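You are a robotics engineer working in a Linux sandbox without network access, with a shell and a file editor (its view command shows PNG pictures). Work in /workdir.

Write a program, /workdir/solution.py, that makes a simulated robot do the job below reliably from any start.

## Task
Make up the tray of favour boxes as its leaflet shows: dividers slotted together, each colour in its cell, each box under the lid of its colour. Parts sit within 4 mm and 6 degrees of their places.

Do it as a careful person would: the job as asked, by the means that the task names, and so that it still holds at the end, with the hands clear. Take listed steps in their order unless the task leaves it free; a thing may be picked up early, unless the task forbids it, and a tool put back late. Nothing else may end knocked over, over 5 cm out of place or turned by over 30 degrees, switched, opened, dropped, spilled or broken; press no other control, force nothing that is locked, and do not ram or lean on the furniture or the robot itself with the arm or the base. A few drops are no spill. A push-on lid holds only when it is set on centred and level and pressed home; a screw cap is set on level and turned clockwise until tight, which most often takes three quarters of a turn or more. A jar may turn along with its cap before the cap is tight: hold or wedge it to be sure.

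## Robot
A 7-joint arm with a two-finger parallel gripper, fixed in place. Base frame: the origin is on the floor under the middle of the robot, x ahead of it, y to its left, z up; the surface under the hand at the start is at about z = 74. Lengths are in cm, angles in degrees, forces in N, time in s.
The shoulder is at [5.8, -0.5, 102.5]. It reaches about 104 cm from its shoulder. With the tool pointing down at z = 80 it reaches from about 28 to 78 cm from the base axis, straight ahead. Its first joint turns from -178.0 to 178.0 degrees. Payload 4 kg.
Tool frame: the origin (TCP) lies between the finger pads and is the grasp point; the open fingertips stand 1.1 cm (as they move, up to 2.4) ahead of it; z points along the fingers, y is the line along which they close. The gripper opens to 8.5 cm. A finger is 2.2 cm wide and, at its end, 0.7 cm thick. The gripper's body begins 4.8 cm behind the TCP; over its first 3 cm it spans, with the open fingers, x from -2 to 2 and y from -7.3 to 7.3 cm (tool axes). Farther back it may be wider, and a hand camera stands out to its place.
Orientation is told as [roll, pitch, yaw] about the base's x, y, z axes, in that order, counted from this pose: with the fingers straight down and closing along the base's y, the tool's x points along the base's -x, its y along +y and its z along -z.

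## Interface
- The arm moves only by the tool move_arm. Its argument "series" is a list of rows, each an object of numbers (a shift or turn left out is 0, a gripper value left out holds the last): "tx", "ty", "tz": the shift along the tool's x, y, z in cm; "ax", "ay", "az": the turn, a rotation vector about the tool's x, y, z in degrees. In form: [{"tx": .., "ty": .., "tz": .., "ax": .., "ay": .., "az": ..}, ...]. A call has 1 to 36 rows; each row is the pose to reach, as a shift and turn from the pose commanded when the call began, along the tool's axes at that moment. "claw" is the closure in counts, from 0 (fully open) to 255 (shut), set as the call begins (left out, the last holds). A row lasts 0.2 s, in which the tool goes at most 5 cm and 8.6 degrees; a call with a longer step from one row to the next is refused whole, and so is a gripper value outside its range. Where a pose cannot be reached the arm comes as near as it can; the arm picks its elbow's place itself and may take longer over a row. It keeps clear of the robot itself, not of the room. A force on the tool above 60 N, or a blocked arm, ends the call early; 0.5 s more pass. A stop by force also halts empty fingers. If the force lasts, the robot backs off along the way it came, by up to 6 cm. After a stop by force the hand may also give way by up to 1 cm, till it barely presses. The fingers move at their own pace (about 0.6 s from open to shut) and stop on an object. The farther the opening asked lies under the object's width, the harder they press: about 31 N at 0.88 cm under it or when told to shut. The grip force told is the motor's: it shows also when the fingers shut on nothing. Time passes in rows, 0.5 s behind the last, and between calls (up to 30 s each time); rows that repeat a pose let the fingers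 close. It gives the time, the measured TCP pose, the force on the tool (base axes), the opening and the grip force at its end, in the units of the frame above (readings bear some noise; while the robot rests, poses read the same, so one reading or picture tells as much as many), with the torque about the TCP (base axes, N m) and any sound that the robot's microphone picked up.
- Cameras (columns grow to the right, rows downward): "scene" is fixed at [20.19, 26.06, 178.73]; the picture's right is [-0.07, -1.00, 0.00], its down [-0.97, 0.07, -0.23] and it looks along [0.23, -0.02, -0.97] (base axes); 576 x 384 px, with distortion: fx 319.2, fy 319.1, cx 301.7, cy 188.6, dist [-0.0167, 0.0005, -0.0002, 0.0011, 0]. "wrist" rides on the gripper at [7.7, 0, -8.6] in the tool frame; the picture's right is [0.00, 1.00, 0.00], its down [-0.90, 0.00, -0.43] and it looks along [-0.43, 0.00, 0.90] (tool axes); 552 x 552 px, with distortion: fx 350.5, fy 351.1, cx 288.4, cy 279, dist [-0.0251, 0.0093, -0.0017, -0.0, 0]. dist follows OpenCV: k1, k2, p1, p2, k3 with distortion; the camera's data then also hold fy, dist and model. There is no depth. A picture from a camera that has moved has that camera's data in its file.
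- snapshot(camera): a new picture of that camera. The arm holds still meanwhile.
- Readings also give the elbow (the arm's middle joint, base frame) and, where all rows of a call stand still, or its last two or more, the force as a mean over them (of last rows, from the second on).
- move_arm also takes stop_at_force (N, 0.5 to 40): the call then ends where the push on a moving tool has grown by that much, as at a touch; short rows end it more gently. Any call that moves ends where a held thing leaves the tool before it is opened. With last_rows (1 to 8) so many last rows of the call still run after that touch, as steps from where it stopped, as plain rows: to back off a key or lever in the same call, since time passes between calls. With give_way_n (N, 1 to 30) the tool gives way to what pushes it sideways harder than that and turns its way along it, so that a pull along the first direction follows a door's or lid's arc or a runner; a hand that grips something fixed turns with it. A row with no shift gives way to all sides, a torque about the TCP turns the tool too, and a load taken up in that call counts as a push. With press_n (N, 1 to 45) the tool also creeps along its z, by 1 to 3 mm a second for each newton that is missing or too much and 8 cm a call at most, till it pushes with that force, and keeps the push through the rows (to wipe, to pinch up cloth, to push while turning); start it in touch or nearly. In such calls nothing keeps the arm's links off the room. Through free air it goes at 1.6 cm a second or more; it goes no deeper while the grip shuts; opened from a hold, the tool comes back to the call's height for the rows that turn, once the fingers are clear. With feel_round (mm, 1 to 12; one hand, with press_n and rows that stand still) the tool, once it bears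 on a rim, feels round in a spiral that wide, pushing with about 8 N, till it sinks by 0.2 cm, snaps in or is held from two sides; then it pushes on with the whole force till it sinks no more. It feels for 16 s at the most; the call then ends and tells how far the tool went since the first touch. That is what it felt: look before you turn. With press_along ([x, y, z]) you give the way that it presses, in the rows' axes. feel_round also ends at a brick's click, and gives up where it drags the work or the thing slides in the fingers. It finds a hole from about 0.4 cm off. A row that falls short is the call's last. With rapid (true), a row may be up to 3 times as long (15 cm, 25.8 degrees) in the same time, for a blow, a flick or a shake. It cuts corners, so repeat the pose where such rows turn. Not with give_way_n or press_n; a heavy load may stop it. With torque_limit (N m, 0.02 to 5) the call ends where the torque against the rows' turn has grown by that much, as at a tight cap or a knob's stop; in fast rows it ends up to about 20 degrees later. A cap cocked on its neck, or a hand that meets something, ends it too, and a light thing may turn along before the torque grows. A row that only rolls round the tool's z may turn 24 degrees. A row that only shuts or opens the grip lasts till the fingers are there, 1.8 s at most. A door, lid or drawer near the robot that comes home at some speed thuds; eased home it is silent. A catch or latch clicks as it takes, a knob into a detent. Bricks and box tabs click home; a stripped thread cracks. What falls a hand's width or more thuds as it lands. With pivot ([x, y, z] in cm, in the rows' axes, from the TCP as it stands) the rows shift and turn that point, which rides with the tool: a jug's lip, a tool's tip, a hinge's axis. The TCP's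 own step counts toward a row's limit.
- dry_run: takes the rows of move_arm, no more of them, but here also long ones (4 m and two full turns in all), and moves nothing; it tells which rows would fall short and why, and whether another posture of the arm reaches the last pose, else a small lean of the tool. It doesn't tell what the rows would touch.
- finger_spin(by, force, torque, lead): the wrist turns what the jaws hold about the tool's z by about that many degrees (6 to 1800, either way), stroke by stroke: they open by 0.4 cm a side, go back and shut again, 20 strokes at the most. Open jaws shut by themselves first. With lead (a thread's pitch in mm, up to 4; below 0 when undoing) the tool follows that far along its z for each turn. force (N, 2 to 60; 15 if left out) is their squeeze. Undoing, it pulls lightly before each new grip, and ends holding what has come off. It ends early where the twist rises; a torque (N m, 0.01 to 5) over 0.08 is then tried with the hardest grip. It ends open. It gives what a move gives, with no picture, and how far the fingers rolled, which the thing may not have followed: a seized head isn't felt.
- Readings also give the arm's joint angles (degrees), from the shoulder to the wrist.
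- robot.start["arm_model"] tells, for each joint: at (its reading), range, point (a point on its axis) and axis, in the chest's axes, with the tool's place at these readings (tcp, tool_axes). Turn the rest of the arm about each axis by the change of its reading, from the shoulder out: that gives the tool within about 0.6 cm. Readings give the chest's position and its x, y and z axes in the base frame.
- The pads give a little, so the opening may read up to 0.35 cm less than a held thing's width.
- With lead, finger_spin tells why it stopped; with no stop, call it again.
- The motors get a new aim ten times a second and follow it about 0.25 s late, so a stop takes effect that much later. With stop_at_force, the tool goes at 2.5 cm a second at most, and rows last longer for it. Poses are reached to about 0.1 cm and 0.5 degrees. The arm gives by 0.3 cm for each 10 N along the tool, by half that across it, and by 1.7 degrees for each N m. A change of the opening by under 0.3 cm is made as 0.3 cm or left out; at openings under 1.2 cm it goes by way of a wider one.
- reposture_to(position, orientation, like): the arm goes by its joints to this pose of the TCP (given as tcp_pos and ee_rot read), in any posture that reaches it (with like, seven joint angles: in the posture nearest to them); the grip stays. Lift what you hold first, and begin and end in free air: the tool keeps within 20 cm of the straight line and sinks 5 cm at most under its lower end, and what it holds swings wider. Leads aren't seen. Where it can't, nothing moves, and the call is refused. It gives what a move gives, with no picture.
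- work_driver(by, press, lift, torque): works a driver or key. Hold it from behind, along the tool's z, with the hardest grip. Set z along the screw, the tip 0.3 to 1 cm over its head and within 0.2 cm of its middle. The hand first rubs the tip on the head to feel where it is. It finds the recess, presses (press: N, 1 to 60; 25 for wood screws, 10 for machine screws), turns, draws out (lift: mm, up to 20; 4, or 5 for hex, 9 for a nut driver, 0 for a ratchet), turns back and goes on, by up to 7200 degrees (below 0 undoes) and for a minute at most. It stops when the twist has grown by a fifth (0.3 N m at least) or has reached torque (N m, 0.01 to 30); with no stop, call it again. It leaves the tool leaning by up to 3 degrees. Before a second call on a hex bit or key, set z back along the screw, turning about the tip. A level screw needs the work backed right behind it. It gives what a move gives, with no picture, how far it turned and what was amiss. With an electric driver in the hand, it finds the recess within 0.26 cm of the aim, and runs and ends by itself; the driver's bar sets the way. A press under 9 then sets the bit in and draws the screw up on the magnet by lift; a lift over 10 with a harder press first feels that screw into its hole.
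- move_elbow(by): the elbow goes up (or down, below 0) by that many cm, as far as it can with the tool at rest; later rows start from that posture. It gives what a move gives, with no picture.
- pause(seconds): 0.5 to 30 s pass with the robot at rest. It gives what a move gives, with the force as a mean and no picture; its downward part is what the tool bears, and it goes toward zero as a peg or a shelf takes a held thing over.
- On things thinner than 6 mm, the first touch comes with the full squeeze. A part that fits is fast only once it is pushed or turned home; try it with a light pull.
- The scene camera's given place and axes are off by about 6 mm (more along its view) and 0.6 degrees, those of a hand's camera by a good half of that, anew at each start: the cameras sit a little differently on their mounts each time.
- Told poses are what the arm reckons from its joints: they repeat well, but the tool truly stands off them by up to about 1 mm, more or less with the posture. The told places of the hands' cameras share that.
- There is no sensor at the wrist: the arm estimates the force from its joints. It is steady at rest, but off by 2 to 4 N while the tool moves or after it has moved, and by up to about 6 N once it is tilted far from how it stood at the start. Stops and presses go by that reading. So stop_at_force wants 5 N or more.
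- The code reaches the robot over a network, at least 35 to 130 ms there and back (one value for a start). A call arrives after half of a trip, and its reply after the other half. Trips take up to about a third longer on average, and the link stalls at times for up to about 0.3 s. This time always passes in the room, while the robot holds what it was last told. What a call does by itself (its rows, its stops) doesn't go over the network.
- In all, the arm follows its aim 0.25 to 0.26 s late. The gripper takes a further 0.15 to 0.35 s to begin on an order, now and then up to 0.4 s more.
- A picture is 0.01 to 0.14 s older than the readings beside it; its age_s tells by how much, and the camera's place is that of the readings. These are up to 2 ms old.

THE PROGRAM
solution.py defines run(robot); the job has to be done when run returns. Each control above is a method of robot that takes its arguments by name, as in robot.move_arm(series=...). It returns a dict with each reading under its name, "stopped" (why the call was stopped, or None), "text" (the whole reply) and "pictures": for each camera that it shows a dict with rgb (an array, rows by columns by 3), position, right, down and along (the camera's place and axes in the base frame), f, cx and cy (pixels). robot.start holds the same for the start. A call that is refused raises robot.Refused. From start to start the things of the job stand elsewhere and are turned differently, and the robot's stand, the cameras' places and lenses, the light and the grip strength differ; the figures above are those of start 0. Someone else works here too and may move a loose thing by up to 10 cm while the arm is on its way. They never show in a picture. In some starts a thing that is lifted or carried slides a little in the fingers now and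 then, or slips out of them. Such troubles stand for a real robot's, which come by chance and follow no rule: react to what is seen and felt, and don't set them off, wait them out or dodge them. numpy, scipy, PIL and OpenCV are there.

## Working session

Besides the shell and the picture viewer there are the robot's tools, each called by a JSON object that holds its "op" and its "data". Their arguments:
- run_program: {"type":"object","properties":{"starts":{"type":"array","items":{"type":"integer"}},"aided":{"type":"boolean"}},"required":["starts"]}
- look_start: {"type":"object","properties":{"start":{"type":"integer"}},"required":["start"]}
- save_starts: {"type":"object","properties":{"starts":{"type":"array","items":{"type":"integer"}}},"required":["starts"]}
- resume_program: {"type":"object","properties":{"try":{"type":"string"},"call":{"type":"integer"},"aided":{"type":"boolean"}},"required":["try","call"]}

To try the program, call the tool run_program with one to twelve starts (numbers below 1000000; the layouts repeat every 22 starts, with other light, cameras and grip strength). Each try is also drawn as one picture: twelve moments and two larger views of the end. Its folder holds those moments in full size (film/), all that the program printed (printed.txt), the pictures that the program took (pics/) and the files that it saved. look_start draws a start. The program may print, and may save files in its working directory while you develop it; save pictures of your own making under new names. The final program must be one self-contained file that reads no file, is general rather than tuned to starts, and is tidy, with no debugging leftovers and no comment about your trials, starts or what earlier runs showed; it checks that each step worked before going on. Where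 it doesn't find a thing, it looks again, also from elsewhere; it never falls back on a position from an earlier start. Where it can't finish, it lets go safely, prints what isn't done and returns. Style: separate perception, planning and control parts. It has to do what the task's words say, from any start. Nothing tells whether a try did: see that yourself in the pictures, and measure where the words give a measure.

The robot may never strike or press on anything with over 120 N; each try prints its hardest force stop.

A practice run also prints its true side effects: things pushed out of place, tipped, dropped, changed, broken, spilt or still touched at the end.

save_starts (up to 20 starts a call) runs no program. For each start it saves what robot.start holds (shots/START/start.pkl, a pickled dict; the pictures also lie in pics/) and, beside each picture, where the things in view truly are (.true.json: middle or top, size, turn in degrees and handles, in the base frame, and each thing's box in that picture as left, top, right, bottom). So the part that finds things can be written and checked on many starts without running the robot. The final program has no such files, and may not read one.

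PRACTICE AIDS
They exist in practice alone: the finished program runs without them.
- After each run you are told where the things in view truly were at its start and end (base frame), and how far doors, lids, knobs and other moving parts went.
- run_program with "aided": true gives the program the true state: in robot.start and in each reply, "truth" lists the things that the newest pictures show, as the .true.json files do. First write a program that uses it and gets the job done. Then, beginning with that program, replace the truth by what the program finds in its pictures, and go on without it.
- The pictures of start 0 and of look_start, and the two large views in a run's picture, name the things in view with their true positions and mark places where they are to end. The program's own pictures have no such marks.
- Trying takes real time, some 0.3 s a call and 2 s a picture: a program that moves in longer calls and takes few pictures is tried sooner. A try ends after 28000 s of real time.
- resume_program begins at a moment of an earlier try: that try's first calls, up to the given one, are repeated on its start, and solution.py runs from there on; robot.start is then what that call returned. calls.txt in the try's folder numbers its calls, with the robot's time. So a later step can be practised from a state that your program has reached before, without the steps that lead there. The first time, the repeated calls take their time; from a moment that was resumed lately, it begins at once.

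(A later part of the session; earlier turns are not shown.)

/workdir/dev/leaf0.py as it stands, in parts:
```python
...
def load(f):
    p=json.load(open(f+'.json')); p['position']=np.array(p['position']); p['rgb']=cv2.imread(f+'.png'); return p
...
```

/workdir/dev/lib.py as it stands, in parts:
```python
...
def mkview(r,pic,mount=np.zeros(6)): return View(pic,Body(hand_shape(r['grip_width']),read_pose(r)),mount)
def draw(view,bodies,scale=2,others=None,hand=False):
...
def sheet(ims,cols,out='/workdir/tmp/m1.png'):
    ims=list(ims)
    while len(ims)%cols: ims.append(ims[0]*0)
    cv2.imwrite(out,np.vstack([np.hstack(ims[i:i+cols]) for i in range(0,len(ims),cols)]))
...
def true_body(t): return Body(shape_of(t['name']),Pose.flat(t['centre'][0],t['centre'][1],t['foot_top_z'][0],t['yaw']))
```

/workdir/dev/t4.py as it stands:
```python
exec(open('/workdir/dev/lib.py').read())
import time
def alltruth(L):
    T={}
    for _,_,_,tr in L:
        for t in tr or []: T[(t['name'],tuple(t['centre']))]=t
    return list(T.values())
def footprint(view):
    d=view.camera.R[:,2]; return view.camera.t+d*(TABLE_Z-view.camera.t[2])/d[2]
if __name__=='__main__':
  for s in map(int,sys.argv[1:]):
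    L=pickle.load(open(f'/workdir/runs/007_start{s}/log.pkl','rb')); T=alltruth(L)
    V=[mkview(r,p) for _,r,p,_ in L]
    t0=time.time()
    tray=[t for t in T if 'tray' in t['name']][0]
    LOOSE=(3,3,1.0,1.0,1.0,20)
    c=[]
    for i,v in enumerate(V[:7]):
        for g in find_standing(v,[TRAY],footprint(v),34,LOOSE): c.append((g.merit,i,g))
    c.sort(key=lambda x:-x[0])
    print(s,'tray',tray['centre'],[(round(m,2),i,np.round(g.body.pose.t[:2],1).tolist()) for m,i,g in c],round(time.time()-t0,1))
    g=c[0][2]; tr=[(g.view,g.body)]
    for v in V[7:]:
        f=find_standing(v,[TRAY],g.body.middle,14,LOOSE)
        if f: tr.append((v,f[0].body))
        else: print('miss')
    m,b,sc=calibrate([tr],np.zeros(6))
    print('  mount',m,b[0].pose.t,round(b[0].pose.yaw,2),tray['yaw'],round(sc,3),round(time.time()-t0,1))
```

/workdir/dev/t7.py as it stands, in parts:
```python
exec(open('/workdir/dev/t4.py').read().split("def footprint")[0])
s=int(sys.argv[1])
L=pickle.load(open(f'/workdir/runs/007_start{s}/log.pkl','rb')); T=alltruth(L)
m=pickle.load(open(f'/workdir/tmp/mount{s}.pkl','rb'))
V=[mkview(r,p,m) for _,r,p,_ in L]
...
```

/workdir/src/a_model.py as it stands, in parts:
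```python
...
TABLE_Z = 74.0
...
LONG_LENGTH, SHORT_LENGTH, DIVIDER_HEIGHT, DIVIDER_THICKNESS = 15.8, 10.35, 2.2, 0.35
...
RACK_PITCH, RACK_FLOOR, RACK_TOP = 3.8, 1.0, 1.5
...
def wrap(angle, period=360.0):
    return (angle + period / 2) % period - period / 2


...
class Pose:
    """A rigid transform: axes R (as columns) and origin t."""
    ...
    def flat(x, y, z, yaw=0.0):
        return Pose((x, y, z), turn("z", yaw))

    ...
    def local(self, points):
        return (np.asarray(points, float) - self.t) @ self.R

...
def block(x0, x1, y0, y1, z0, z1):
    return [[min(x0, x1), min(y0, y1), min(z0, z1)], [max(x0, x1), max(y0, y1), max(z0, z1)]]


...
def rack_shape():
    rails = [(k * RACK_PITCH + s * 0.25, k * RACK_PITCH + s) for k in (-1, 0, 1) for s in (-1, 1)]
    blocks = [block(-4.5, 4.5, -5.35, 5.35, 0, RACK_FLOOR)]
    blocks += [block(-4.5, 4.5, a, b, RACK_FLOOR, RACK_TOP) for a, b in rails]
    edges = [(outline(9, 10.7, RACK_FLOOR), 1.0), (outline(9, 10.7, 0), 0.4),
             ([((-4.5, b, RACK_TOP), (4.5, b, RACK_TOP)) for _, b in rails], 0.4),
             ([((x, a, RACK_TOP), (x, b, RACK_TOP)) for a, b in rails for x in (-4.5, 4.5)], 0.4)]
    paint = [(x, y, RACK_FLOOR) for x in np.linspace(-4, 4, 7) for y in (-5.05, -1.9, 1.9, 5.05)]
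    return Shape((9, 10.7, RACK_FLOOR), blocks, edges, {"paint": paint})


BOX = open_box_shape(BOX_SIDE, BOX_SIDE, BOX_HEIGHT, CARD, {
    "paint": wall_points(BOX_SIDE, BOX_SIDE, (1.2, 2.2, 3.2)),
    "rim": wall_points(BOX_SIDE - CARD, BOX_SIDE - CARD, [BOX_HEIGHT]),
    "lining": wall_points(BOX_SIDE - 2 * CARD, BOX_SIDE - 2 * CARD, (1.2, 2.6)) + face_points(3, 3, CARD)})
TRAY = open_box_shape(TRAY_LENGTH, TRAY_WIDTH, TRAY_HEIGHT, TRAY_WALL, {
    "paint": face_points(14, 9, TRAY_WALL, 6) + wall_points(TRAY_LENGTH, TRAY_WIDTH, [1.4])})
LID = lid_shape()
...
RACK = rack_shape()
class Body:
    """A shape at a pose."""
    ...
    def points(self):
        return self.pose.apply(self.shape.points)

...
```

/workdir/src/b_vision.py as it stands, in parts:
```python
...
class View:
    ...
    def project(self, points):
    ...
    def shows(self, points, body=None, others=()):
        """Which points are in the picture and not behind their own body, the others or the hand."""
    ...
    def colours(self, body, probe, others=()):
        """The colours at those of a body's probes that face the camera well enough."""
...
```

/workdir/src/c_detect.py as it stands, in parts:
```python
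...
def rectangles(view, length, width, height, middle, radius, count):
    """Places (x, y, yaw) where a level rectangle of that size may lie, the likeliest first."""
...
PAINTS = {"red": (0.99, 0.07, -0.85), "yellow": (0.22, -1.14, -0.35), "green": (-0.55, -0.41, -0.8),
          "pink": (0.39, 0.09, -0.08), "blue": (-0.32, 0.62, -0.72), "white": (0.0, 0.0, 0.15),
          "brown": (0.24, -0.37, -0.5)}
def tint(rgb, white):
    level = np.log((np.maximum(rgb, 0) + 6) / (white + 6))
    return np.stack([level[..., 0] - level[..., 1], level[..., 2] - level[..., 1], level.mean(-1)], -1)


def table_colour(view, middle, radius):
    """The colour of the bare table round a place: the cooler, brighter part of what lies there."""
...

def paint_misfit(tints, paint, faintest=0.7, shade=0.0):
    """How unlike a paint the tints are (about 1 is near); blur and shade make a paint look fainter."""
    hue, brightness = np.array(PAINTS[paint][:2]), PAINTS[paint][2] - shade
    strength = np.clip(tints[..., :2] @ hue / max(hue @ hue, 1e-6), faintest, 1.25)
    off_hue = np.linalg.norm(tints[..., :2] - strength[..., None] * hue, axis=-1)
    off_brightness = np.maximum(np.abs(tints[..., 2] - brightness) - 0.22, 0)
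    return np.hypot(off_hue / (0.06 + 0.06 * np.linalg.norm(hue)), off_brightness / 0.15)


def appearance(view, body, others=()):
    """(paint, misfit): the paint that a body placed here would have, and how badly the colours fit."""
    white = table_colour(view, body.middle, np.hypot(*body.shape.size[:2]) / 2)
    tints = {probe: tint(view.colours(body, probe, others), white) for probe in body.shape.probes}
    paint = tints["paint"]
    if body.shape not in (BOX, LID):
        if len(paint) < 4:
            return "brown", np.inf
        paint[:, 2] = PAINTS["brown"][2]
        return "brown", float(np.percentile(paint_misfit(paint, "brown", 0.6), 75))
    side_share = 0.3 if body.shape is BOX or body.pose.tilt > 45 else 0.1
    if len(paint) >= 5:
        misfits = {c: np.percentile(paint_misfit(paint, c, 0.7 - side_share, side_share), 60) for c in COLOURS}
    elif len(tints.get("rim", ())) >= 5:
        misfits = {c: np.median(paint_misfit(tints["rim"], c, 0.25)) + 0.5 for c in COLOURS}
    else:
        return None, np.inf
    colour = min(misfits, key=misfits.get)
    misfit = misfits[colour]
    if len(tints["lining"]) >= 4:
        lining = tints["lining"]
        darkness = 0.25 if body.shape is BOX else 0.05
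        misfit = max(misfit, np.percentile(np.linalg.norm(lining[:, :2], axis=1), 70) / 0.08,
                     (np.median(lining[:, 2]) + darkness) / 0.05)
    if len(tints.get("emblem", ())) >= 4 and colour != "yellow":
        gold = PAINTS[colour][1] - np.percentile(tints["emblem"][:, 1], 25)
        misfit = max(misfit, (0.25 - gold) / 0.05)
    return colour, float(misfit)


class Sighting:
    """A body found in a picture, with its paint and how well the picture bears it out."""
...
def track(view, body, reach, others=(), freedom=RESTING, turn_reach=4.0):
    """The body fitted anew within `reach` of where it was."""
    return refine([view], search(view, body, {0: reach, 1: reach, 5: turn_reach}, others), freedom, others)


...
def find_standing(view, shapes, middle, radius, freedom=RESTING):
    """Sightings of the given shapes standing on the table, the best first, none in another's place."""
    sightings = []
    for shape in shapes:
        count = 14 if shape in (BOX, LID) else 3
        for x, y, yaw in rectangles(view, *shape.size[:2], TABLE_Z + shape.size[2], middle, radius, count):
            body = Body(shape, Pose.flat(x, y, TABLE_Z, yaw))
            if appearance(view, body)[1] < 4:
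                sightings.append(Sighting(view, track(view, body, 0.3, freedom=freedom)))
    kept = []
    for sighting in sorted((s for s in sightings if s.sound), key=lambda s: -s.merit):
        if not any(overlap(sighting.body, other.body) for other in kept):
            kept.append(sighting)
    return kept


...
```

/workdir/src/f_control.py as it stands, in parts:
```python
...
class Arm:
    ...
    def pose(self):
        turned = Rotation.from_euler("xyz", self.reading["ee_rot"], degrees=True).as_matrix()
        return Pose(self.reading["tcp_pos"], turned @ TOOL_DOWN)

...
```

View /workdir/tmp/m1.png

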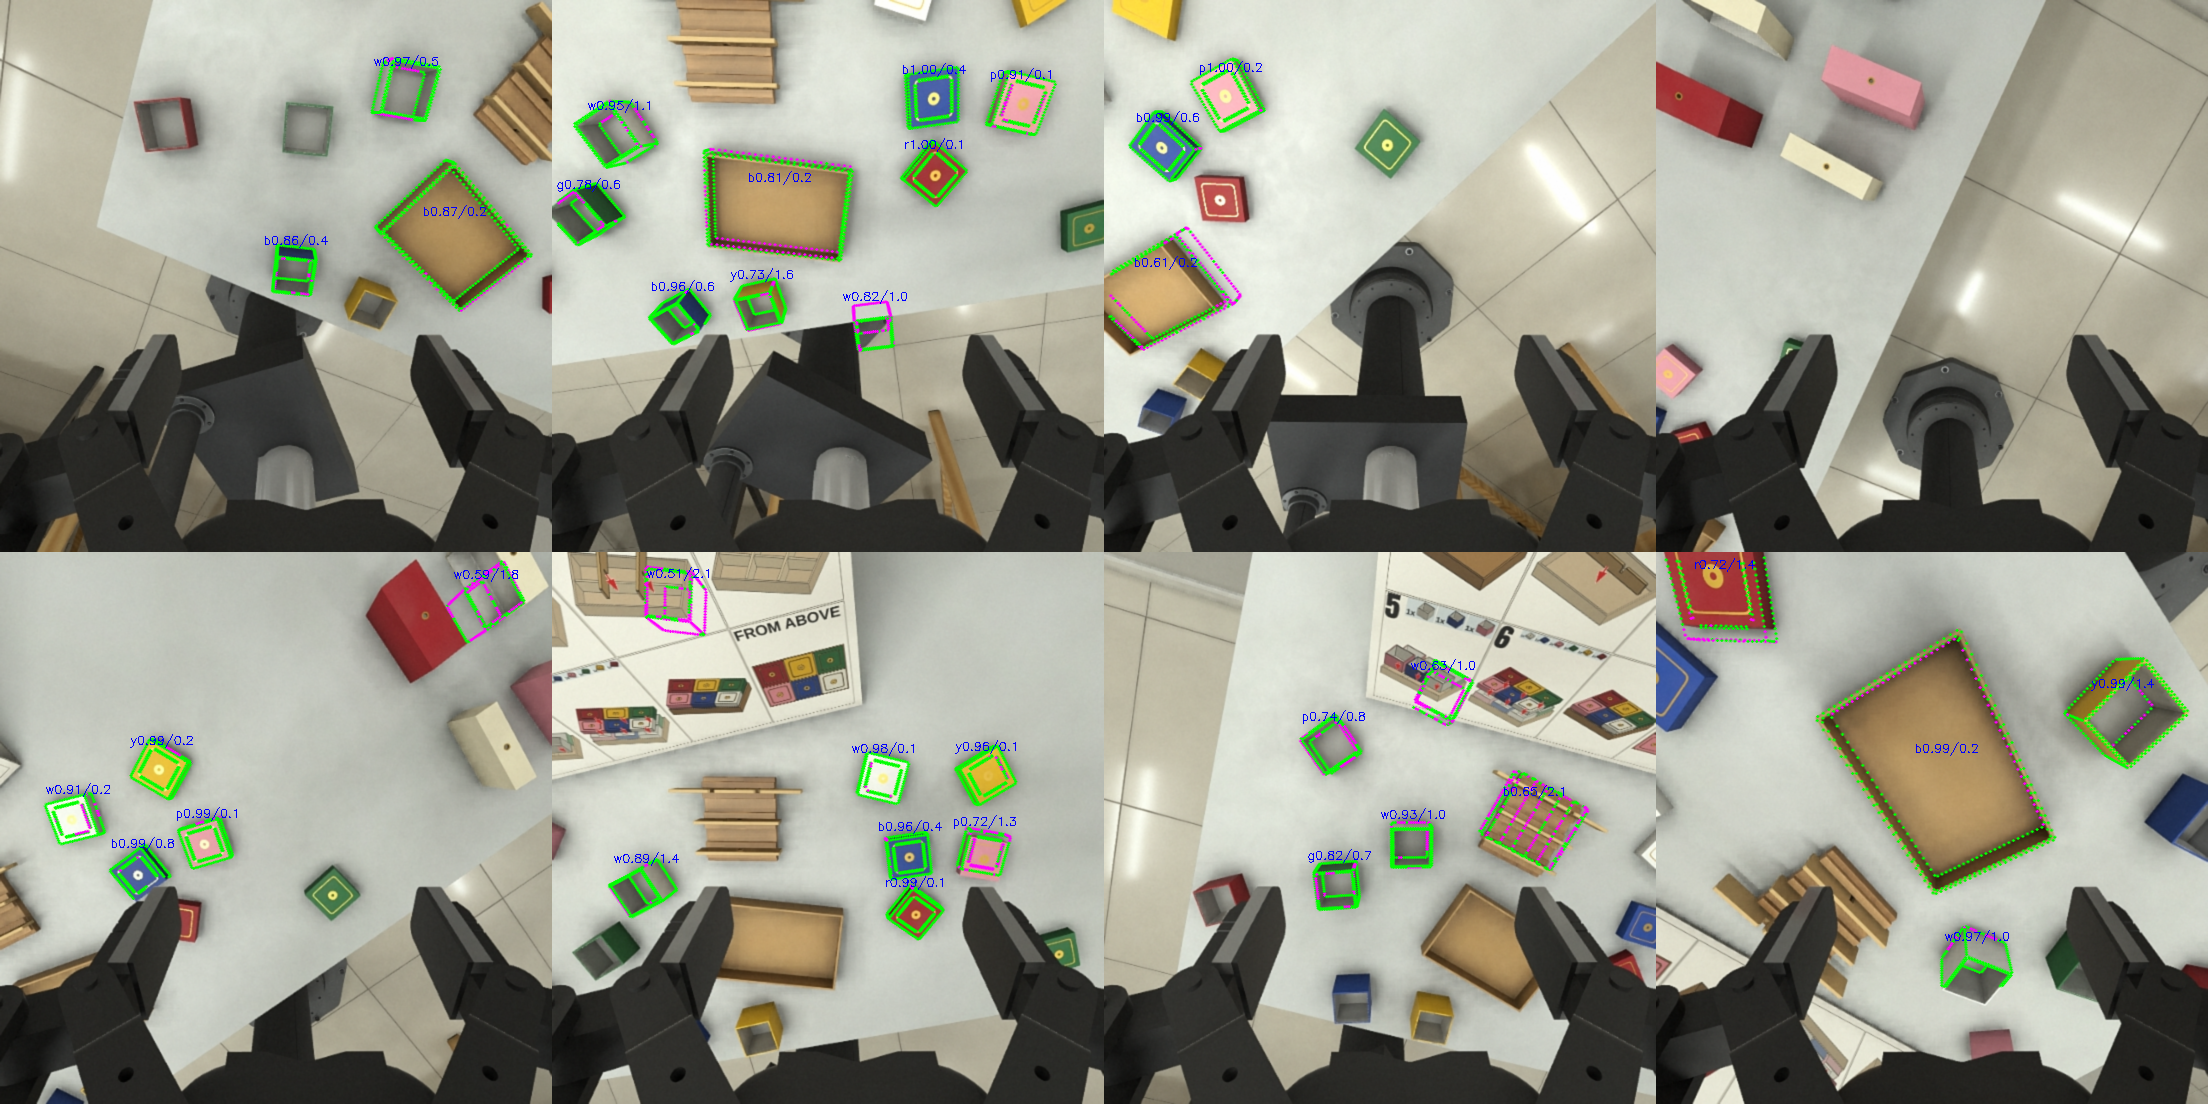

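```bash
cd /workdir; cat > dev/t8.py <<'E'
exec(open('/workdir/dev/t4.py').read().split("def footprint")[0])
def racktruth(T):
    lg=[t for t in T if 'long' in t['name']][0]; sh=sorted([t for t in T if 'short' in t['name']],key=lambda t:np.hypot(*(np.array(t['centre'])-lg['centre'])[:2]))
    return dict(name='rack',centre=sh[0]['centre'],yaw=sh[0]['yaw'],foot_top_z=[74,75])
if __name__=='__main__':
  n=0
  for s in map(int,sys.argv[1:]):
    L=pickle.load(open(f'/workdir/runs/007_start{s}/log.pkl','rb')); T=alltruth(L)
    m=pickle.load(open(f'/workdir/tmp/mount{s}.pkl','rb'))
    V=[mkview(r,p,m) for _,r,p,_ in L]
    for i,v in enumerate(V):
        R={sh:rectangles(v,*sh.size[:2],TABLE_Z+sh.size[2],footprint(v),0.85*(v.camera.t[2]-TABLE_Z),60) for sh in (BOX,LID,RACK,TRAY)}
        for t in [t for t in T if 'divider' not in t['name']]+[racktruth(T)]:
            b=true_body(t)
            if v.shows(b.points()).mean()<.95: continue
            n+=1
            rank=[k for k,r in enumerate(R[b.shape]) if np.hypot(*(np.array(r[:2])-b.pose.t[:2]))<.6]
            g=Sighting(v,track(v,b,.2))
            pre=appearance(v,Body(b.shape,Pose.flat(*R[b.shape][rank[0]][:2],74,R[b.shape][rank[0]][2])))[1] if rank else -1
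            if not rank or rank[0]>=(14 if b.shape in(BOX,LID) else 3) or not g.sound or pre>=4 or (g.colour not in t['name'] and b.shape is not RACK):
                w=table_colour(v,b.middle,3.5)
                pr={p:np.round(np.median(tint(v.colours(g.body,p),w),0),2).tolist() for p in b.shape.probes if len(v.colours(g.body,p))}
                print(s,i,t['name'].replace('favour ',''),rank[:1],round(pre,1),g.colour,round(g.support,2),round(g.misfit,1),'off',round(np.linalg.norm((b.pose.t-footprint(v))[:2])/(0.85*(v.camera.t[2]-74)),2),pr)
  print(n)
E
export OMP_NUM_THREADS=1; python dev/t8.py 1 2 3 4 5 6 > tmp/o1.txt & python dev/t8.py 7 8 9 10 11 > tmp/o2.txt; wait; cat tmp/o1.txt tmp/o2.txt | cut -c1-200
```

```text
1 3 green box lid [2] 3.2 green 0.98 3.6 off 0.17 {'paint': [-0.4699999988079071, -0.36000001430511475, -0.7900000214576721], 'emblem': [-0.009999999776482582, -0.47999998927116394, -0.050000000745058
1 4 rack [] -1 brown 0.72 0.6 off 0.29 {'paint': [0.20000000298023224, -0.23000000417232513, -0.3400000035762787]}
1 5 red box [0] 2.4 red 0.73 2.7 off 0.46 {'paint': [0.8399999737739563, 0.029999999329447746, -1.3300000429153442], 'rim': [0.27000001072883606, 0.009999999776482582, -0.5199999809265137], 'lining': 
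1 5 yellow box [3] 3.7 yellow 0.74 3.6 off 0.24 {'paint': [0.20000000298023224, -0.6899999976158142, -0.6600000262260437], 'rim': [0.10999999940395355, -0.2800000011920929, -0.3199999928474426], 'lini
1 5 rack [] -1 brown 0.82 0.6 off 0.55 {'paint': [0.23999999463558197, -0.30000001192092896, -0.38999998569488525]}
2 1 yellow box [1] 4.2 yellow 0.78 4.3 off 0.63 {'paint': [0.2800000011920929, -1.1699999570846558, -1.0800000429153442], 'rim': [0.10999999940395355, -0.30000001192092896, -0.23000000417232513], 'lin
2 3 green box lid [2] 6.6 green 0.91 6.9 off 0.27 {'paint': [-0.46000000834465027, -0.3799999952316284, -0.7400000095367432], 'emblem': [-0.05999999865889549, -0.30000001192092896, 0.09000000357627869
2 5 rack [] -1 brown 0.79 0.6 off 0.21 {'paint': [0.2199999988079071, -0.25999999046325684, -0.4099999964237213]}
3 0 red box [2] 2.0 red 0.78 2.2 off 0.28 {'paint': [0.6100000143051147, 0.019999999552965164, -1.0700000524520874], 'rim': [0.2800000011920929, 0.009999999776482582, -0.6000000238418579], 'lining': [
3 2 green box lid [3] 8.8 green 1.0 9.0 off 0.47 {'paint': [-0.4300000071525574, -0.3499999940395355, -0.7200000286102295], 'emblem': [0.0, -0.20999999344348907, 0.14000000059604645]}
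3 4 green box lid [1] 4.4 green 0.99 5.3 off 0.37 {'paint': [-0.4399999976158142, -0.3400000035762787, -0.7300000190734863], 'emblem': [0.009999999776482582, -0.38999998569488525, 0.05000000074505806]
4 0 white box [] -1 white 0.98 0.7 off 0.82 {'paint': [0.009999999776482582, -0.029999999329447746, -0.2800000011920929], 'rim': [0.009999999776482582, -0.019999999552965164, 0.05000000074505806], 'li
4 3 green box lid [0] 8.5 green 0.85 8.5 off 0.46 {'paint': [-0.4699999988079071, -0.3400000035762787, -0.7400000095367432], 'emblem': [0.019999999552965164, -0.2199999988079071, -0.05999999865889549]
4 5 red box lid [] -1 red 0.82 0.2 off 0.78 {'paint': [0.949999988079071, 0.07999999821186066, -0.8799999952316284], 'emblem': [0.27000001072883606, -0.6700000166893005, -0.36000001430511475]}
4 5 rack [] -1 brown 0.78 0.6 off 0.26 {'paint': [0.20000000298023224, -0.23999999463558197, -0.3199999928474426]}
5 4 green box lid [4] 6.0 green 0.59 6.2 off 0.37 {'paint': [-0.46000000834465027, -0.36000001430511475, -0.7200000286102295], 'emblem': [-0.029999999329447746, -0.3400000035762787, 0.0599999986588954
5 4 rack [] -1 brown 0.67 0.6 off 0.54 {'paint': [0.20999999344348907, -0.23999999463558197, -0.3400000035762787]}
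5 5 red box [2] 1.7 red 0.71 2.4 off 0.17 {'paint': [0.5099999904632568, 0.0, -0.9599999785423279], 'rim': [0.25, 0.0, -0.5600000023841858], 'lining': [0.10000000149011612, -0.019999999552965164, -0.7
5 5 rack [] -1 brown 0.64 0.7 off 0.25 {'paint': [0.2199999988079071, -0.25, -0.4099999964237213]}
6 0 yellow box [1] 3.9 yellow 0.86 3.6 off 0.53 {'paint': [0.25, -1.0099999904632568, -0.7699999809265137], 'rim': [0.12999999523162842, -0.3400000035762787, -0.18000000715255737], 'lining': [0.059999
6 5 red box [5] 3.0 red 0.71 2.6 off 0.81 {'paint': [1.0399999618530273, 0.05999999865889549, -1.3799999952316284], 'rim': [0.3100000023841858, 0.0, -0.5299999713897705], 'lining': [0.1099999994039535
6 5 rack [] -1 brown 0.69 0.7 off 0.2 {'paint': [0.20999999344348907, -0.23999999463558197, -0.3400000035762787]}
227
7 2 yellow box [3] 3.0 yellow 0.7 2.7 off 0.78 {'paint': [0.23000000417232513, -0.9300000071525574, -0.75], 'rim': [0.12999999523162842, -0.36000001430511475, -0.2800000011920929], 'lining': [0.070000
7 2 green box lid [2] 8.4 green 0.95 8.6 off 0.6 {'paint': [-0.4300000071525574, -0.3400000035762787, -0.7300000190734863], 'emblem': [0.009999999776482582, -0.2199999988079071, 0.07000000029802322]}
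7 5 red box [2] 2.5 red 0.71 2.3 off 0.26 {'paint': [0.8100000023841858, 0.009999999776482582, -1.340000033378601], 'rim': [0.23999999463558197, 0.0, -0.49000000953674316], 'lining': [0.11999999731779
7 6 pink box [] -1 pink 0.81 0.7 off 0.26 {'paint': [0.3400000035762787, 0.07999999821186066, -0.4699999988079071], 'rim': [0.1899999976158142, 0.03999999910593033, -0.28999999165534973], 'lining': [0
7 6 rack [] -1 brown 0.89 0.5 off 0.73 {'paint': [0.25, -0.3199999928474426, -0.41999998688697815]}
7 9 red box [1] 3.2 red 0.67 3.5 off 0.59 {'paint': [1.100000023841858, 0.07000000029802322, -1.3700000047683716], 'rim': [0.33000001311302185, 0.0, -0.5099999904632568], 'lining': [0.0799999982118606
8 1 red box [1] 1.7 red 0.82 2.4 off 0.5 {'paint': [0.7900000214576721, 0.019999999552965164, -1.309999942779541], 'rim': [0.3499999940395355, 0.009999999776482582, -0.5699999928474426], 'lining': [0.
8 2 green box lid [1] 2.5 green 0.98 2.4 off 0.68 {'paint': [-0.49000000953674316, -0.3799999952316284, -0.7799999713897705], 'emblem': [0.03999999910593033, -0.5400000214576721, -0.0]}
8 3 green box lid [1] 9.6 green 0.98 9.8 off 0.45 {'paint': [-0.41999998688697815, -0.36000001430511475, -0.7400000095367432], 'emblem': [-0.019999999552965164, -0.1599999964237213, 0.1500000059604644
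8 4 white box lid [0] 3.3 white 0.97 3.3 off 0.42 {'paint': [0.0, -0.009999999776482582, 0.1599999964237213], 'emblem': [-0.009999999776482582, -0.09000000357627869, 0.1899999976158142]}
8 4 rack [] -1 brown 0.91 0.5 off 0.8 {'paint': [0.20000000298023224, -0.27000001072883606, -0.36000001430511475]}
8 5 pink box [1] 2.3 pink 0.75 2.4 off 0.67 {'paint': [0.4300000071525574, 0.07999999821186066, -0.6600000262260437], 'rim': [0.18000000715255737, 0.03999999910593033, -0.18000000715255737], 'lining':
8 5 rack [] -1 brown 0.72 0.6 off 0.09 {'paint': [0.2199999988079071, -0.23999999463558197, -0.38999998569488525]}
9 4 green box lid [3] 3.0 green 0.84 2.8 off 0.47 {'paint': [-0.46000000834465027, -0.36000001430511475, -0.7300000190734863], 'emblem': [-0.009999999776482582, -0.5, 0.009999999776482582]}
9 5 rack [] -1 brown 0.64 0.7 off 0.17 {'paint': [0.2199999988079071, -0.25, -0.4099999964237213]}
10 1 red box [6] 3.2 red 0.63 2.5 off 0.78 {'paint': [0.9800000190734863, 0.029999999329447746, -1.4900000095367432], 'rim': [0.3199999928474426, 0.009999999776482582, -0.5199999809265137], 'lining': 
10 2 green box lid [3] 12.0 green 0.77 11.9 off 0.54 {'paint': [-0.4099999964237213, -0.36000001430511475, -0.7300000190734863], 'emblem': [-0.029999999329447746, -0.05999999865889549, 0.0900000035762
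10 4 rack [] -1 brown 0.84 0.4 off 0.78 {'paint': [0.20999999344348907, -0.25999999046325684, -0.3100000023841858]}
10 5 white box [3] 1.8 pink 0.7 1.7 off 0.22 {'paint': [0.05000000074505806, -0.05999999865889549, -0.5099999904632568], 'rim': [0.009999999776482582, -0.0, -0.07000000029802322], 'lining': [0.0199999
10 5 rack [] -1 brown 0.68 0.5 off 0.15 {'paint': [0.20000000298023224, -0.23999999463558197, -0.36000001430511475]}
10 6 red box [1] 2.2 red 0.76 2.3 off 0.23 {'paint': [0.7799999713897705, 0.019999999552965164, -1.2699999809265137], 'rim': [0.25, 0.0, -0.5099999904632568], 'lining': [0.05999999865889549, -0.009999
10 6 yellow box [8] 4.6 yellow 0.7 2.4 off 0.5 {'paint': [0.25999999046325684, -1.1100000143051147, -0.949999988079071], 'rim': [0.11999999731779099, -0.30000001192092896, -0.25999999046325684], 'lini
11 0 red box [1] 1.4 red 0.73 2.2 off 0.64 {'paint': [0.6600000262260437, 0.009999999776482582, -1.1799999475479126], 'rim': [0.41999998688697815, -0.0, -0.6800000071525574], 'lining': [0.050000000745
11 0 green box [2] 1.7 green 0.84 2.3 off 0.52 {'rim': [-0.20000000298023224, -0.18000000715255737, -0.6000000238418579], 'lining': [-0.05000000074505806, -0.07999999821186066, -0.550000011920929]}
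11 2 red box lid [0] 3.3 red 0.98 3.3 off 0.64 {'paint': [0.8199999928474426, 0.019999999552965164, -0.7599999904632568], 'emblem': [0.019999999552965164, -0.0, 0.05999999865889549]}
11 2 green box lid [2] 2.4 green 0.99 2.2 off 0.47 {'paint': [-0.47999998927116394, -0.3499999940395355, -0.7599999904632568], 'emblem': [0.019999999552965164, -0.5299999713897705, -0.0599999986588954
11 4 green box lid [2] 2.2 green 0.99 2.5 off 0.26 {'paint': [-0.4699999988079071, -0.36000001430511475, -0.7799999713897705], 'emblem': [0.03999999910593033, -0.5299999713897705, 0.009999999776482582
11 5 rack [] -1 brown 0.82 0.5 off 0.33 {'paint': [0.20000000298023224, -0.2199999988079071, -0.3199999928474426]}
11 6 rack [] -1 brown 0.86 0.6 off 0.46 {'paint': [0.23999999463558197, -0.28999999165534973, -0.4300000071525574]}
198
```

```bash
cd /workdir; cat > dev/t9.py <<'E'
exec(open('/workdir/dev/t8.py').read().split("if __name__")[0])
ims=[]
for s in range(1,12):
    L=pickle.load(open(f'/workdir/runs/007_start{s}/log.pkl','rb')); T=alltruth(L)
    m=pickle.load(open(f'/workdir/tmp/mount{s}.pkl','rb'))
    V=[mkview(r,p,m) for _,r,p,_ in L]
    b=true_body(racktruth(T))
    for i,v in enumerate(V):
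        if v.shows(b.points()).mean()<.95: continue
        R=rectangles(v,9,10.7,75,footprint(v),0.85*(v.camera.t[2]-TABLE_Z),60)
        print(s,i,[(k,np.round(b.pose.local([r[0],r[1],74])[:2],1).tolist(),round(wrap(r[2]-b.pose.yaw,180))) for k,r in enumerate(R) if np.hypot(*(np.array(r[:2])-b.pose.t[:2]))<2])
        c=v.project(b.middle).astype(int); 
        if len(ims)<8:
          im=draw(v,[b],3); im=cv2.copyMakeBorder(im,300,300,300,300,0); ims.append(im[c[1]*3+50:c[1]*3+550,c[0]*3+50:c[0]*3+550])
sheet(ims,4)
E
python dev/t9.py
```

```text
1 4 [(2, [0.2, 0.8], 88)]
1 5 [(0, [-0.3, -0.6], 88)]
2 5 [(0, [0.1, -0.9], -88)]
4 5 [(0, [0.1, 0.9], -88), (1, [-0.1, -1.2], 90)]
5 4 [(0, [-0.0, 0.6], 88)]
5 5 [(0, [-0.3, -0.6], -90)]
6 5 [(0, [0.3, 0.6], 88)]
7 5 [(0, [-0.1, 0.5], -88)]
7 6 [(0, [-0.7, -0.8], -88), (1, [-0.9, 0.8], -88)]
8 4 [(0, [0.5, 0.8], 90)]
8 5 [(0, [0.3, 0.6], 87)]
9 5 [(0, [0.1, -0.7], -89)]
10 4 [(0, [-0.4, -0.7], 0)]
10 5 [(0, [0.1, 0.6], -90), (3, [-0.1, -1.7], -90)]
11 5 [(1, [0.1, 1.1], -89), (3, [0.5, -0.7], 88)]
11 6 [(0, [-0.1, 0.8], 88)]
```

View /workdir/tmp/m1.png

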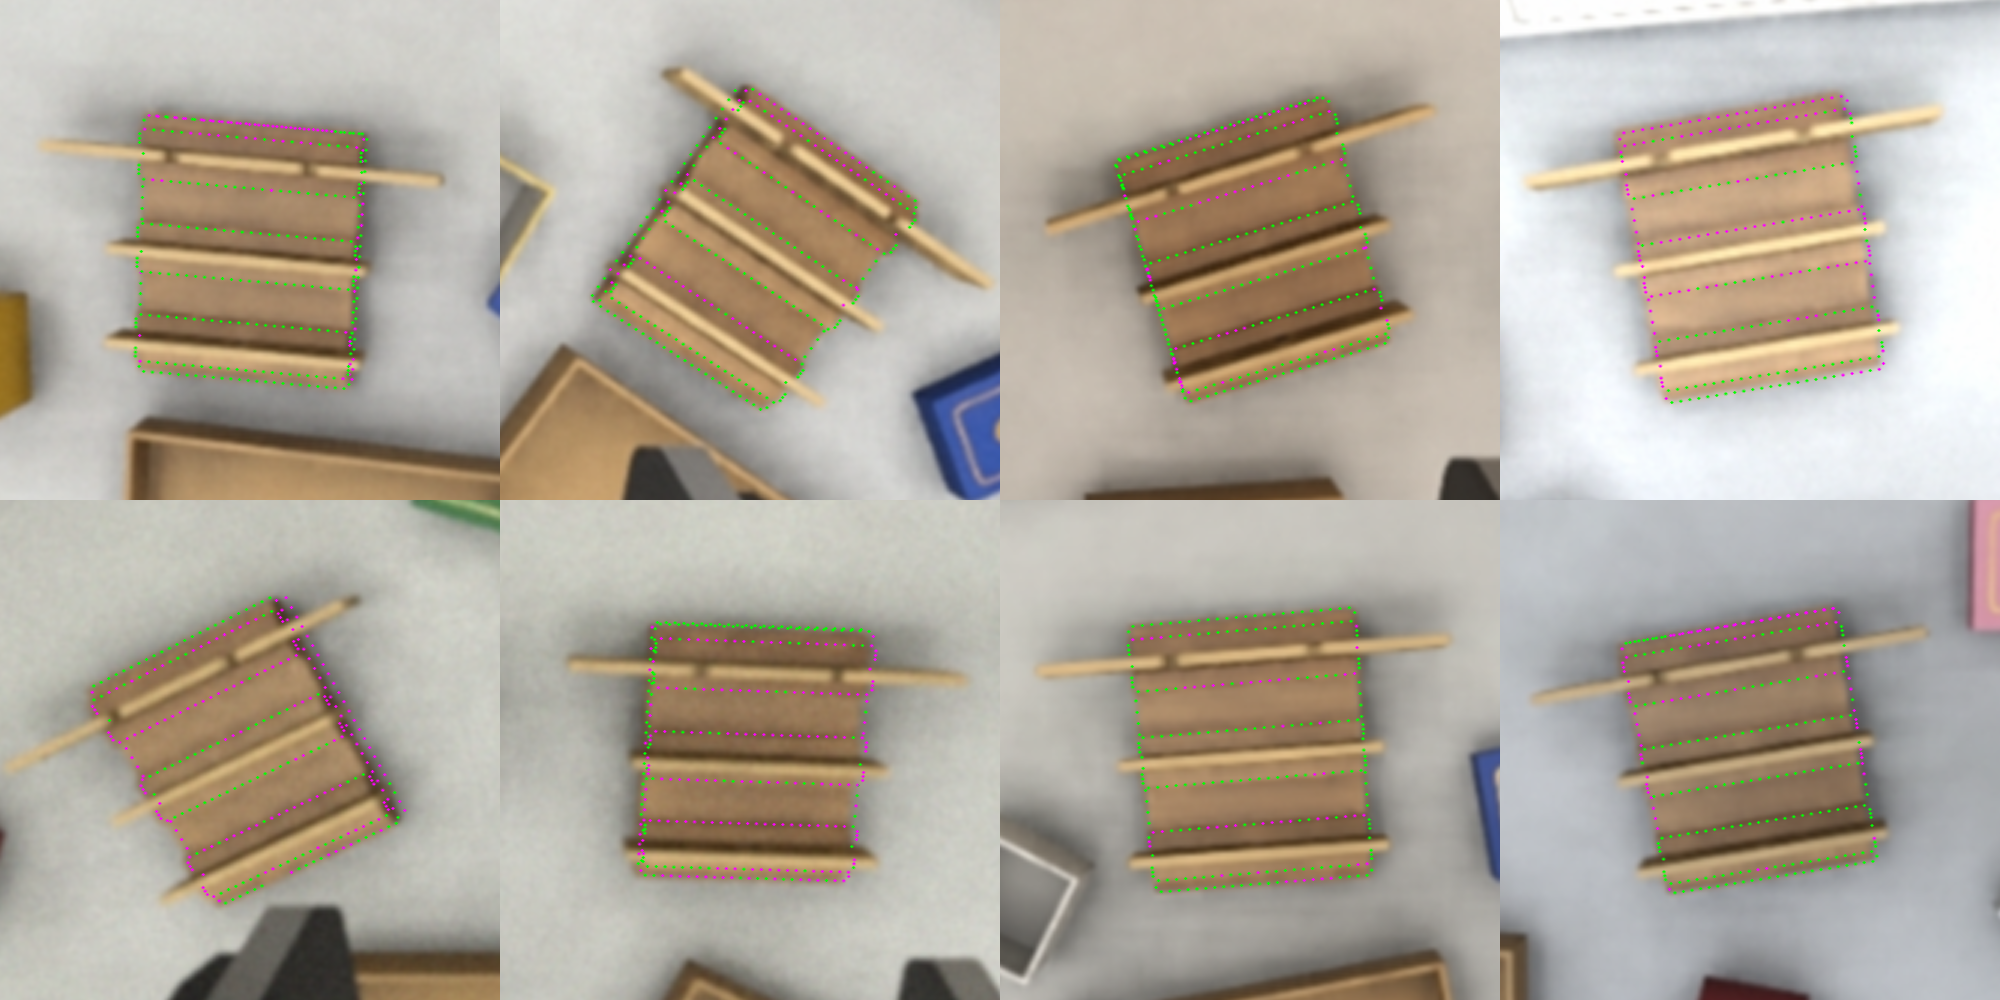

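```bash
cd /workdir; python - <<'E'
s=open('src/a_model.py').read()
s=s.replace('''             ([((x, a, RACK_TOP), (x, b, RACK_TOP)) for a, b in rails for x in (-4.5, 4.5)], 0.4)]''','''             ([((x, a, RACK_TOP), (x, b, RACK_TOP)) for a, b in rails for x in (-4.5, 4.5)], 0.4),
             ([((-5, y, RACK_FLOOR + DIVIDER_HEIGHT), (5, y, RACK_FLOOR + DIVIDER_HEIGHT)) for y in tops], 0.7)]''')
s=s.replace('''    blocks = [block(-4.5, 4.5, -5.35, 5.35, 0, RACK_FLOOR)]''','''    tops = [k * RACK_PITCH + s * DIVIDER_THICKNESS / 2 for k in (-1, 0, 1) for s in (-1, 1)]
    blocks = [block(-4.5, 4.5, -5.35, 5.35, 0, RACK_FLOOR)]''')
open('src/a_model.py','w').write(s)
s=open('src/c_detect.py').read()
s=s.replace('''def paint_misfit(tints, paint, faintest=0.7, shade=0.0):''','''def paint_misfit(tints, paint, faintest=0.7, shade=0.0):''')
old=s[s.index('    if len(tints["lining"]) >= 4:'):s.index('    return colour, float(misfit)')]
new='''    if len(tints["lining"]) >= 4:
        lining, hue = tints["lining"], np.array(PAINTS[colour][:2])
        glow = np.clip(lining[:, :2] @ hue / max(hue @ hue, 1e-6), 0, 0.25)[:, None] * hue
        darkness = 0.25 if body.shape is BOX else 0.05
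        misfit = max(misfit, np.percentile(np.linalg.norm(lining[:, :2] - glow, axis=1), 70) / 0.07,
                     (np.median(lining[:, 2]) + darkness) / 0.05)
    if len(tints.get("emblem", ())) >= 4 and colour not in ("yellow", "white"):
        contrast = np.linalg.norm(tints["emblem"] - np.median(paint, 0), axis=1)
        misfit = max(misfit, (0.3 - np.percentile(contrast, 75)) / 0.07)
'''
s=s.replace(old,new)
old=s[s.index('        for x, y, yaw in rectangles(view, *shape.size[:2], TABLE_Z + shape.size[2]'):s.index('    kept = []')]
new='''        reach, turns = (1.2, (0, 90)) if shape is RACK else (0.3, (0,))
        for x, y, yaw in rectangles(view, *shape.size[:2], TABLE_Z + shape.size[2], middle, radius, count):
            for body in (Body(shape, Pose.flat(x, y, TABLE_Z, yaw + extra)) for extra in turns):
                if appearance(view, body)[1] < 4:
                    sightings.append(Sighting(view, track(view, body, reach, freedom=freedom)))
'''
s=s.replace(old,new)
open('src/c_detect.py','w').write(s)
E
sed -i "s/pr={p:np.round(np.median(tint(v.colours(g.body,p),w),0),2).tolist()/pr={p:str(np.round(np.median(tint(v.colours(g.body,p),w),0),2))/; s/\[t for t in T if 'divider' not in t\['name'\]\]+\[racktruth(T)\]/[t for t in T if 'divider' not in t['name']]/" dev/t8.py
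export OMP_NUM_THREADS=1; python dev/t8.py 1 2 3 4 5 6 > tmp/o1.txt & python dev/t8.py 7 8 9 10 11 > tmp/o2.txt; wait; cat tmp/o1.txt tmp/o2.txt | cut -c1-200;  python dev/t6.py 1 2 3 4 5 6 > tmp/o1.txt & python dev/t6.py 7 8 9 10 11 > tmp/o2.txt; wait; cat tmp/o1.txt tmp/o2.txt | grep -v err
```

```text
4 0 white box [] -1 white 0.98 0.7 off 0.82 {'paint': '[ 0.01 -0.03 -0.28]', 'rim': '[ 0.01 -0.02  0.05]', 'lining': '[ 0.01 -0.02 -0.61]'}
4 5 red box lid [] -1 red 0.82 0.2 off 0.78 {'paint': '[ 0.95  0.08 -0.88]', 'emblem': '[ 0.27 -0.67 -0.36]'}
220
7 6 pink box [] -1 pink 0.81 0.4 off 0.26 {'paint': '[ 0.34  0.08 -0.47]', 'rim': '[ 0.19  0.04 -0.29]', 'lining': '[ 0.04 -0.01 -0.57]'}
9 1 yellow box [5] 4.1 yellow 0.51 0.7 off 0.38 {'paint': '[ 0.18 -0.47 -0.57]', 'rim': '[ 0.12 -0.33 -0.41]', 'lining': '[ 0.05 -0.09 -0.57]'}
10 5 white box [3] 1.8 pink 0.7 1.7 off 0.22 {'paint': '[ 0.05 -0.06 -0.51]', 'rim': '[ 0.01 -0.   -0.07]', 'lining': '[ 0.02 -0.02 -0.44]'}
189
1 59 [ 0.019  0.22  -0.384 -0.067 -0.074 -0.104] 0.327 9.7 3.7
   weakest [(0.62, 1, 'green favour box'), (0.66, 2, 'white favour box'), (0.7, 2, 'red favour box')] missing []
   fp [(0, 'pink', 4.0, [28.0, 54.0], 0.38), (1, 'white', 4.0, [10.0, 44.0], 0.47), (1, 'white', 4.0, [64.0, 30.0], 0.42), (2, 'white', 1.6, [37.0, -11.0], 0.47), (5, 'white', 4.0, [90.0, 30.0], 0.56), (6, 'white', 1.6, [42.0, 64.0], 0.53), (6, 'pink', 4.0, [37.0, 59.0], 0.49), (6, 'pink', 4.0, [42.0, 60.0], 0.45), (6, 'white', 4.0, [37.0, 43.0], 0.42), (6, 'white', 1.6, [36.0, 37.0], 0.41)]
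2 47 [ 0.058  0.303 -0.122  0.038  0.171 -0.269] 0.344 8.2 2.6
   weakest [(0.67, 3, 'yellow favour box'), (0.74, 2, 'green favour box'), (0.74, 2, 'pink favour box')] missing []
   fp [(1, 'white', 4.0, [34.0, 14.0], 0.48), (4, 'white', 1.6, [85.0, 36.0], 0.48), (5, 'white', 1.6, [70.0, 47.0], 0.5), (6, 'white', 4.0, [44.0, 72.0], 0.61)]
3 53 [-0.111  0.464  0.09   0.164  0.503 -0.062] 0.293 11.0 4.4
   weakest [(0.67, 1, 'pink favour box'), (0.69, 1, 'blue favour box'), (0.78, 3, 'green favour box')] missing []
   fp [(0, 'brown', 2.5, [37.0, 33.0], 0.58), (0, 'blue', 1.6, [49.0, 25.0], 0.57), (0, 'yellow', 4.0, [45.0, 29.0], 0.44), (1, 'white', 4.0, [34.0, 14.0], 0.68), (4, 'white', 4.0, [97.0, -11.0], 0.49), (5, 'white', 1.6, [70.0, 41.0], 0.47), (6, 'white', 4.0, [33.0, 47.0], 0.69)]
4 48 [-0.084  0.043  0.277 -0.153  0.246 -0.043] 0.494 10.1 3.0
   weakest [(0.69, 2, 'pink favour box'), (0.72, 2, 'green favour box'), (0.75, 3, 'blue favour box')] missing []
   fp [(0, 'white', 4.0, [35.0, 57.0], 0.54), (1, 'white', 4.0, [30.0, 25.0], 0.41), (4, 'white', 4.0, [57.0, -2.0], 0.49), (6, 'white', 4.0, [62.0, 64.0], 0.5)]
5 50 [ 0.005 -0.122 -0.163 -0.441  0.24   0.14 ] 0.525 11.2 4.2
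   weakest [(0.6, 2, 'pink favour box'), (0.63, 3, 'green favour box'), (0.71, 2, 'red favour box')] missing []
   fp [(0, 'white', 4.0, [42.0, 36.0], 0.53), (1, 'white', 4.0, [34.0, 14.0], 0.56), (4, 'white', 1.6, [85.0, 38.0], 0.43), (6, 'white', 1.6, [29.0, 57.0], 0.5), (6, 'white', 1.6, [45.0, 73.0], 0.41)]
6 61 [-0.066  0.026  0.06  -0.304 -0.045 -0.302] 0.37 10.6 6.1
   weakest [(0.74, 2, 'red favour box'), (0.74, 4, 'white favour box'), (0.76, 3, 'blue favour box')] missing []
   fp [(3, 'white', 1.6, [62.0, -46.0], 0.46), (6, 'white', 4.0, [59.0, 67.0], 0.44)]
7 59 [ 0.286 -0.021 -0.364 -0.151 -0.076  0.064] 0.395 9.6 4.4
   weakest [(0.7, 4, 'red favour box'), (0.74, 3, 'green favour box'), (0.74, 4, 'yellow favour box')] missing []
   fp [(0, 'white', 1.6, [32.0, 55.0], 0.51), (0, 'pink', 4.0, [46.0, 54.0], 0.5), (1, 'white', 4.0, [30.0, 24.0], 0.43), (3, 'white', 1.6, [84.0, -10.0], 0.43), (4, 'white', 4.0, [54.0, 1.0], 0.48), (5, 'brown', 2.5, [39.0, 47.0], 0.57)]
8 55 [ 0.103 -0.1    0.032 -0.16  -0.307 -0.056] 0.351 9.8 4.2
   weakest [(0.67, 2, 'yellow favour box'), (0.78, 3, 'red favour box'), (0.81, 6, 'green favour box')] missing []
   fp [(0, 'brown', 2.5, [48.0, 24.0], 0.49), (1, 'white', 4.0, [34.0, 14.0], 0.51), (5, 'white', 1.6, [74.0, 53.0], 0.52), (5, 'white', 1.6, [77.0, 45.0], 0.42), (6, 'white', 4.0, [50.0, 63.0], 0.55)]
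9 48 [ 0.076  0.13   0.014 -0.006  0.476 -0.143] 0.47 7.9 4.5
   weakest [(0.6, 3, 'yellow favour box'), (0.63, 3, 'pink favour box'), (0.66, 3, 'white favour box')] missing []
   fp [(1, 'white', 4.0, [34.0, 14.0], 0.46), (4, 'brown', 2.5, [50.0, 10.0], 0.57), (5, 'white', 4.0, [57.0, 21.0], 0.59), (5, 'white', 4.0, [64.0, 52.0], 0.42), (9, 'white', 1.6, [45.0, 0.0], 0.53)]
10 52 [ 0.133  0.08  -0.012 -0.266 -0.11  -0.072] 0.43 11.4 3.9
   weakest [(0.53, 2, 'pink favour box'), (0.69, 1, 'blue favour box'), (0.74, 3, 'red favour box')] missing []
   fp [(0, 'white', 1.6, [23.0, 54.0], 0.79), (1, 'white', 4.0, [34.0, 14.0], 0.48), (2, 'brown', 2.5, [41.0, 27.0], 0.55), (3, 'yellow', 1.6, [69.0, 16.0], 0.71), (3, 'white', 1.6, [61.0, -48.0], 0.46), (3, 'white', 1.6, [65.0, -43.0], 0.43), (5, 'white', 1.6, [52.0, 40.0], 0.61), (5, 'white', 1.6, [53.0, 63.0], 0.41), (6, 'white', 4.0, [51.0, 42.0], 0.48), (9, 'white', 4.0, [30.0, 19.0], 0.42)]
11 55 [-0.31   0.114 -0.637  0.099  0.356 -0.121] 0.303 11.3 4.1
   weakest [(0.7, 1, 'pink favour box'), (0.7, 1, 'red favour box'), (0.8, 3, 'green favour box')] missing []
   fp [(1, 'white', 4.0, [34.0, 14.0], 0.73), (2, 'brown', 2.5, [42.0, 31.0], 0.55), (3, 'white', 1.6, [60.0, -47.0], 0.57), (4, 'white', 1.6, [98.0, -12.0], 0.5), (5, 'white', 1.6, [73.0, 46.0], 0.51), (6, 'white', 4.0, [49.0, 66.0], 0.56), (6, 'white', 1.6, [12.0, 74.0], 0.49)]
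```

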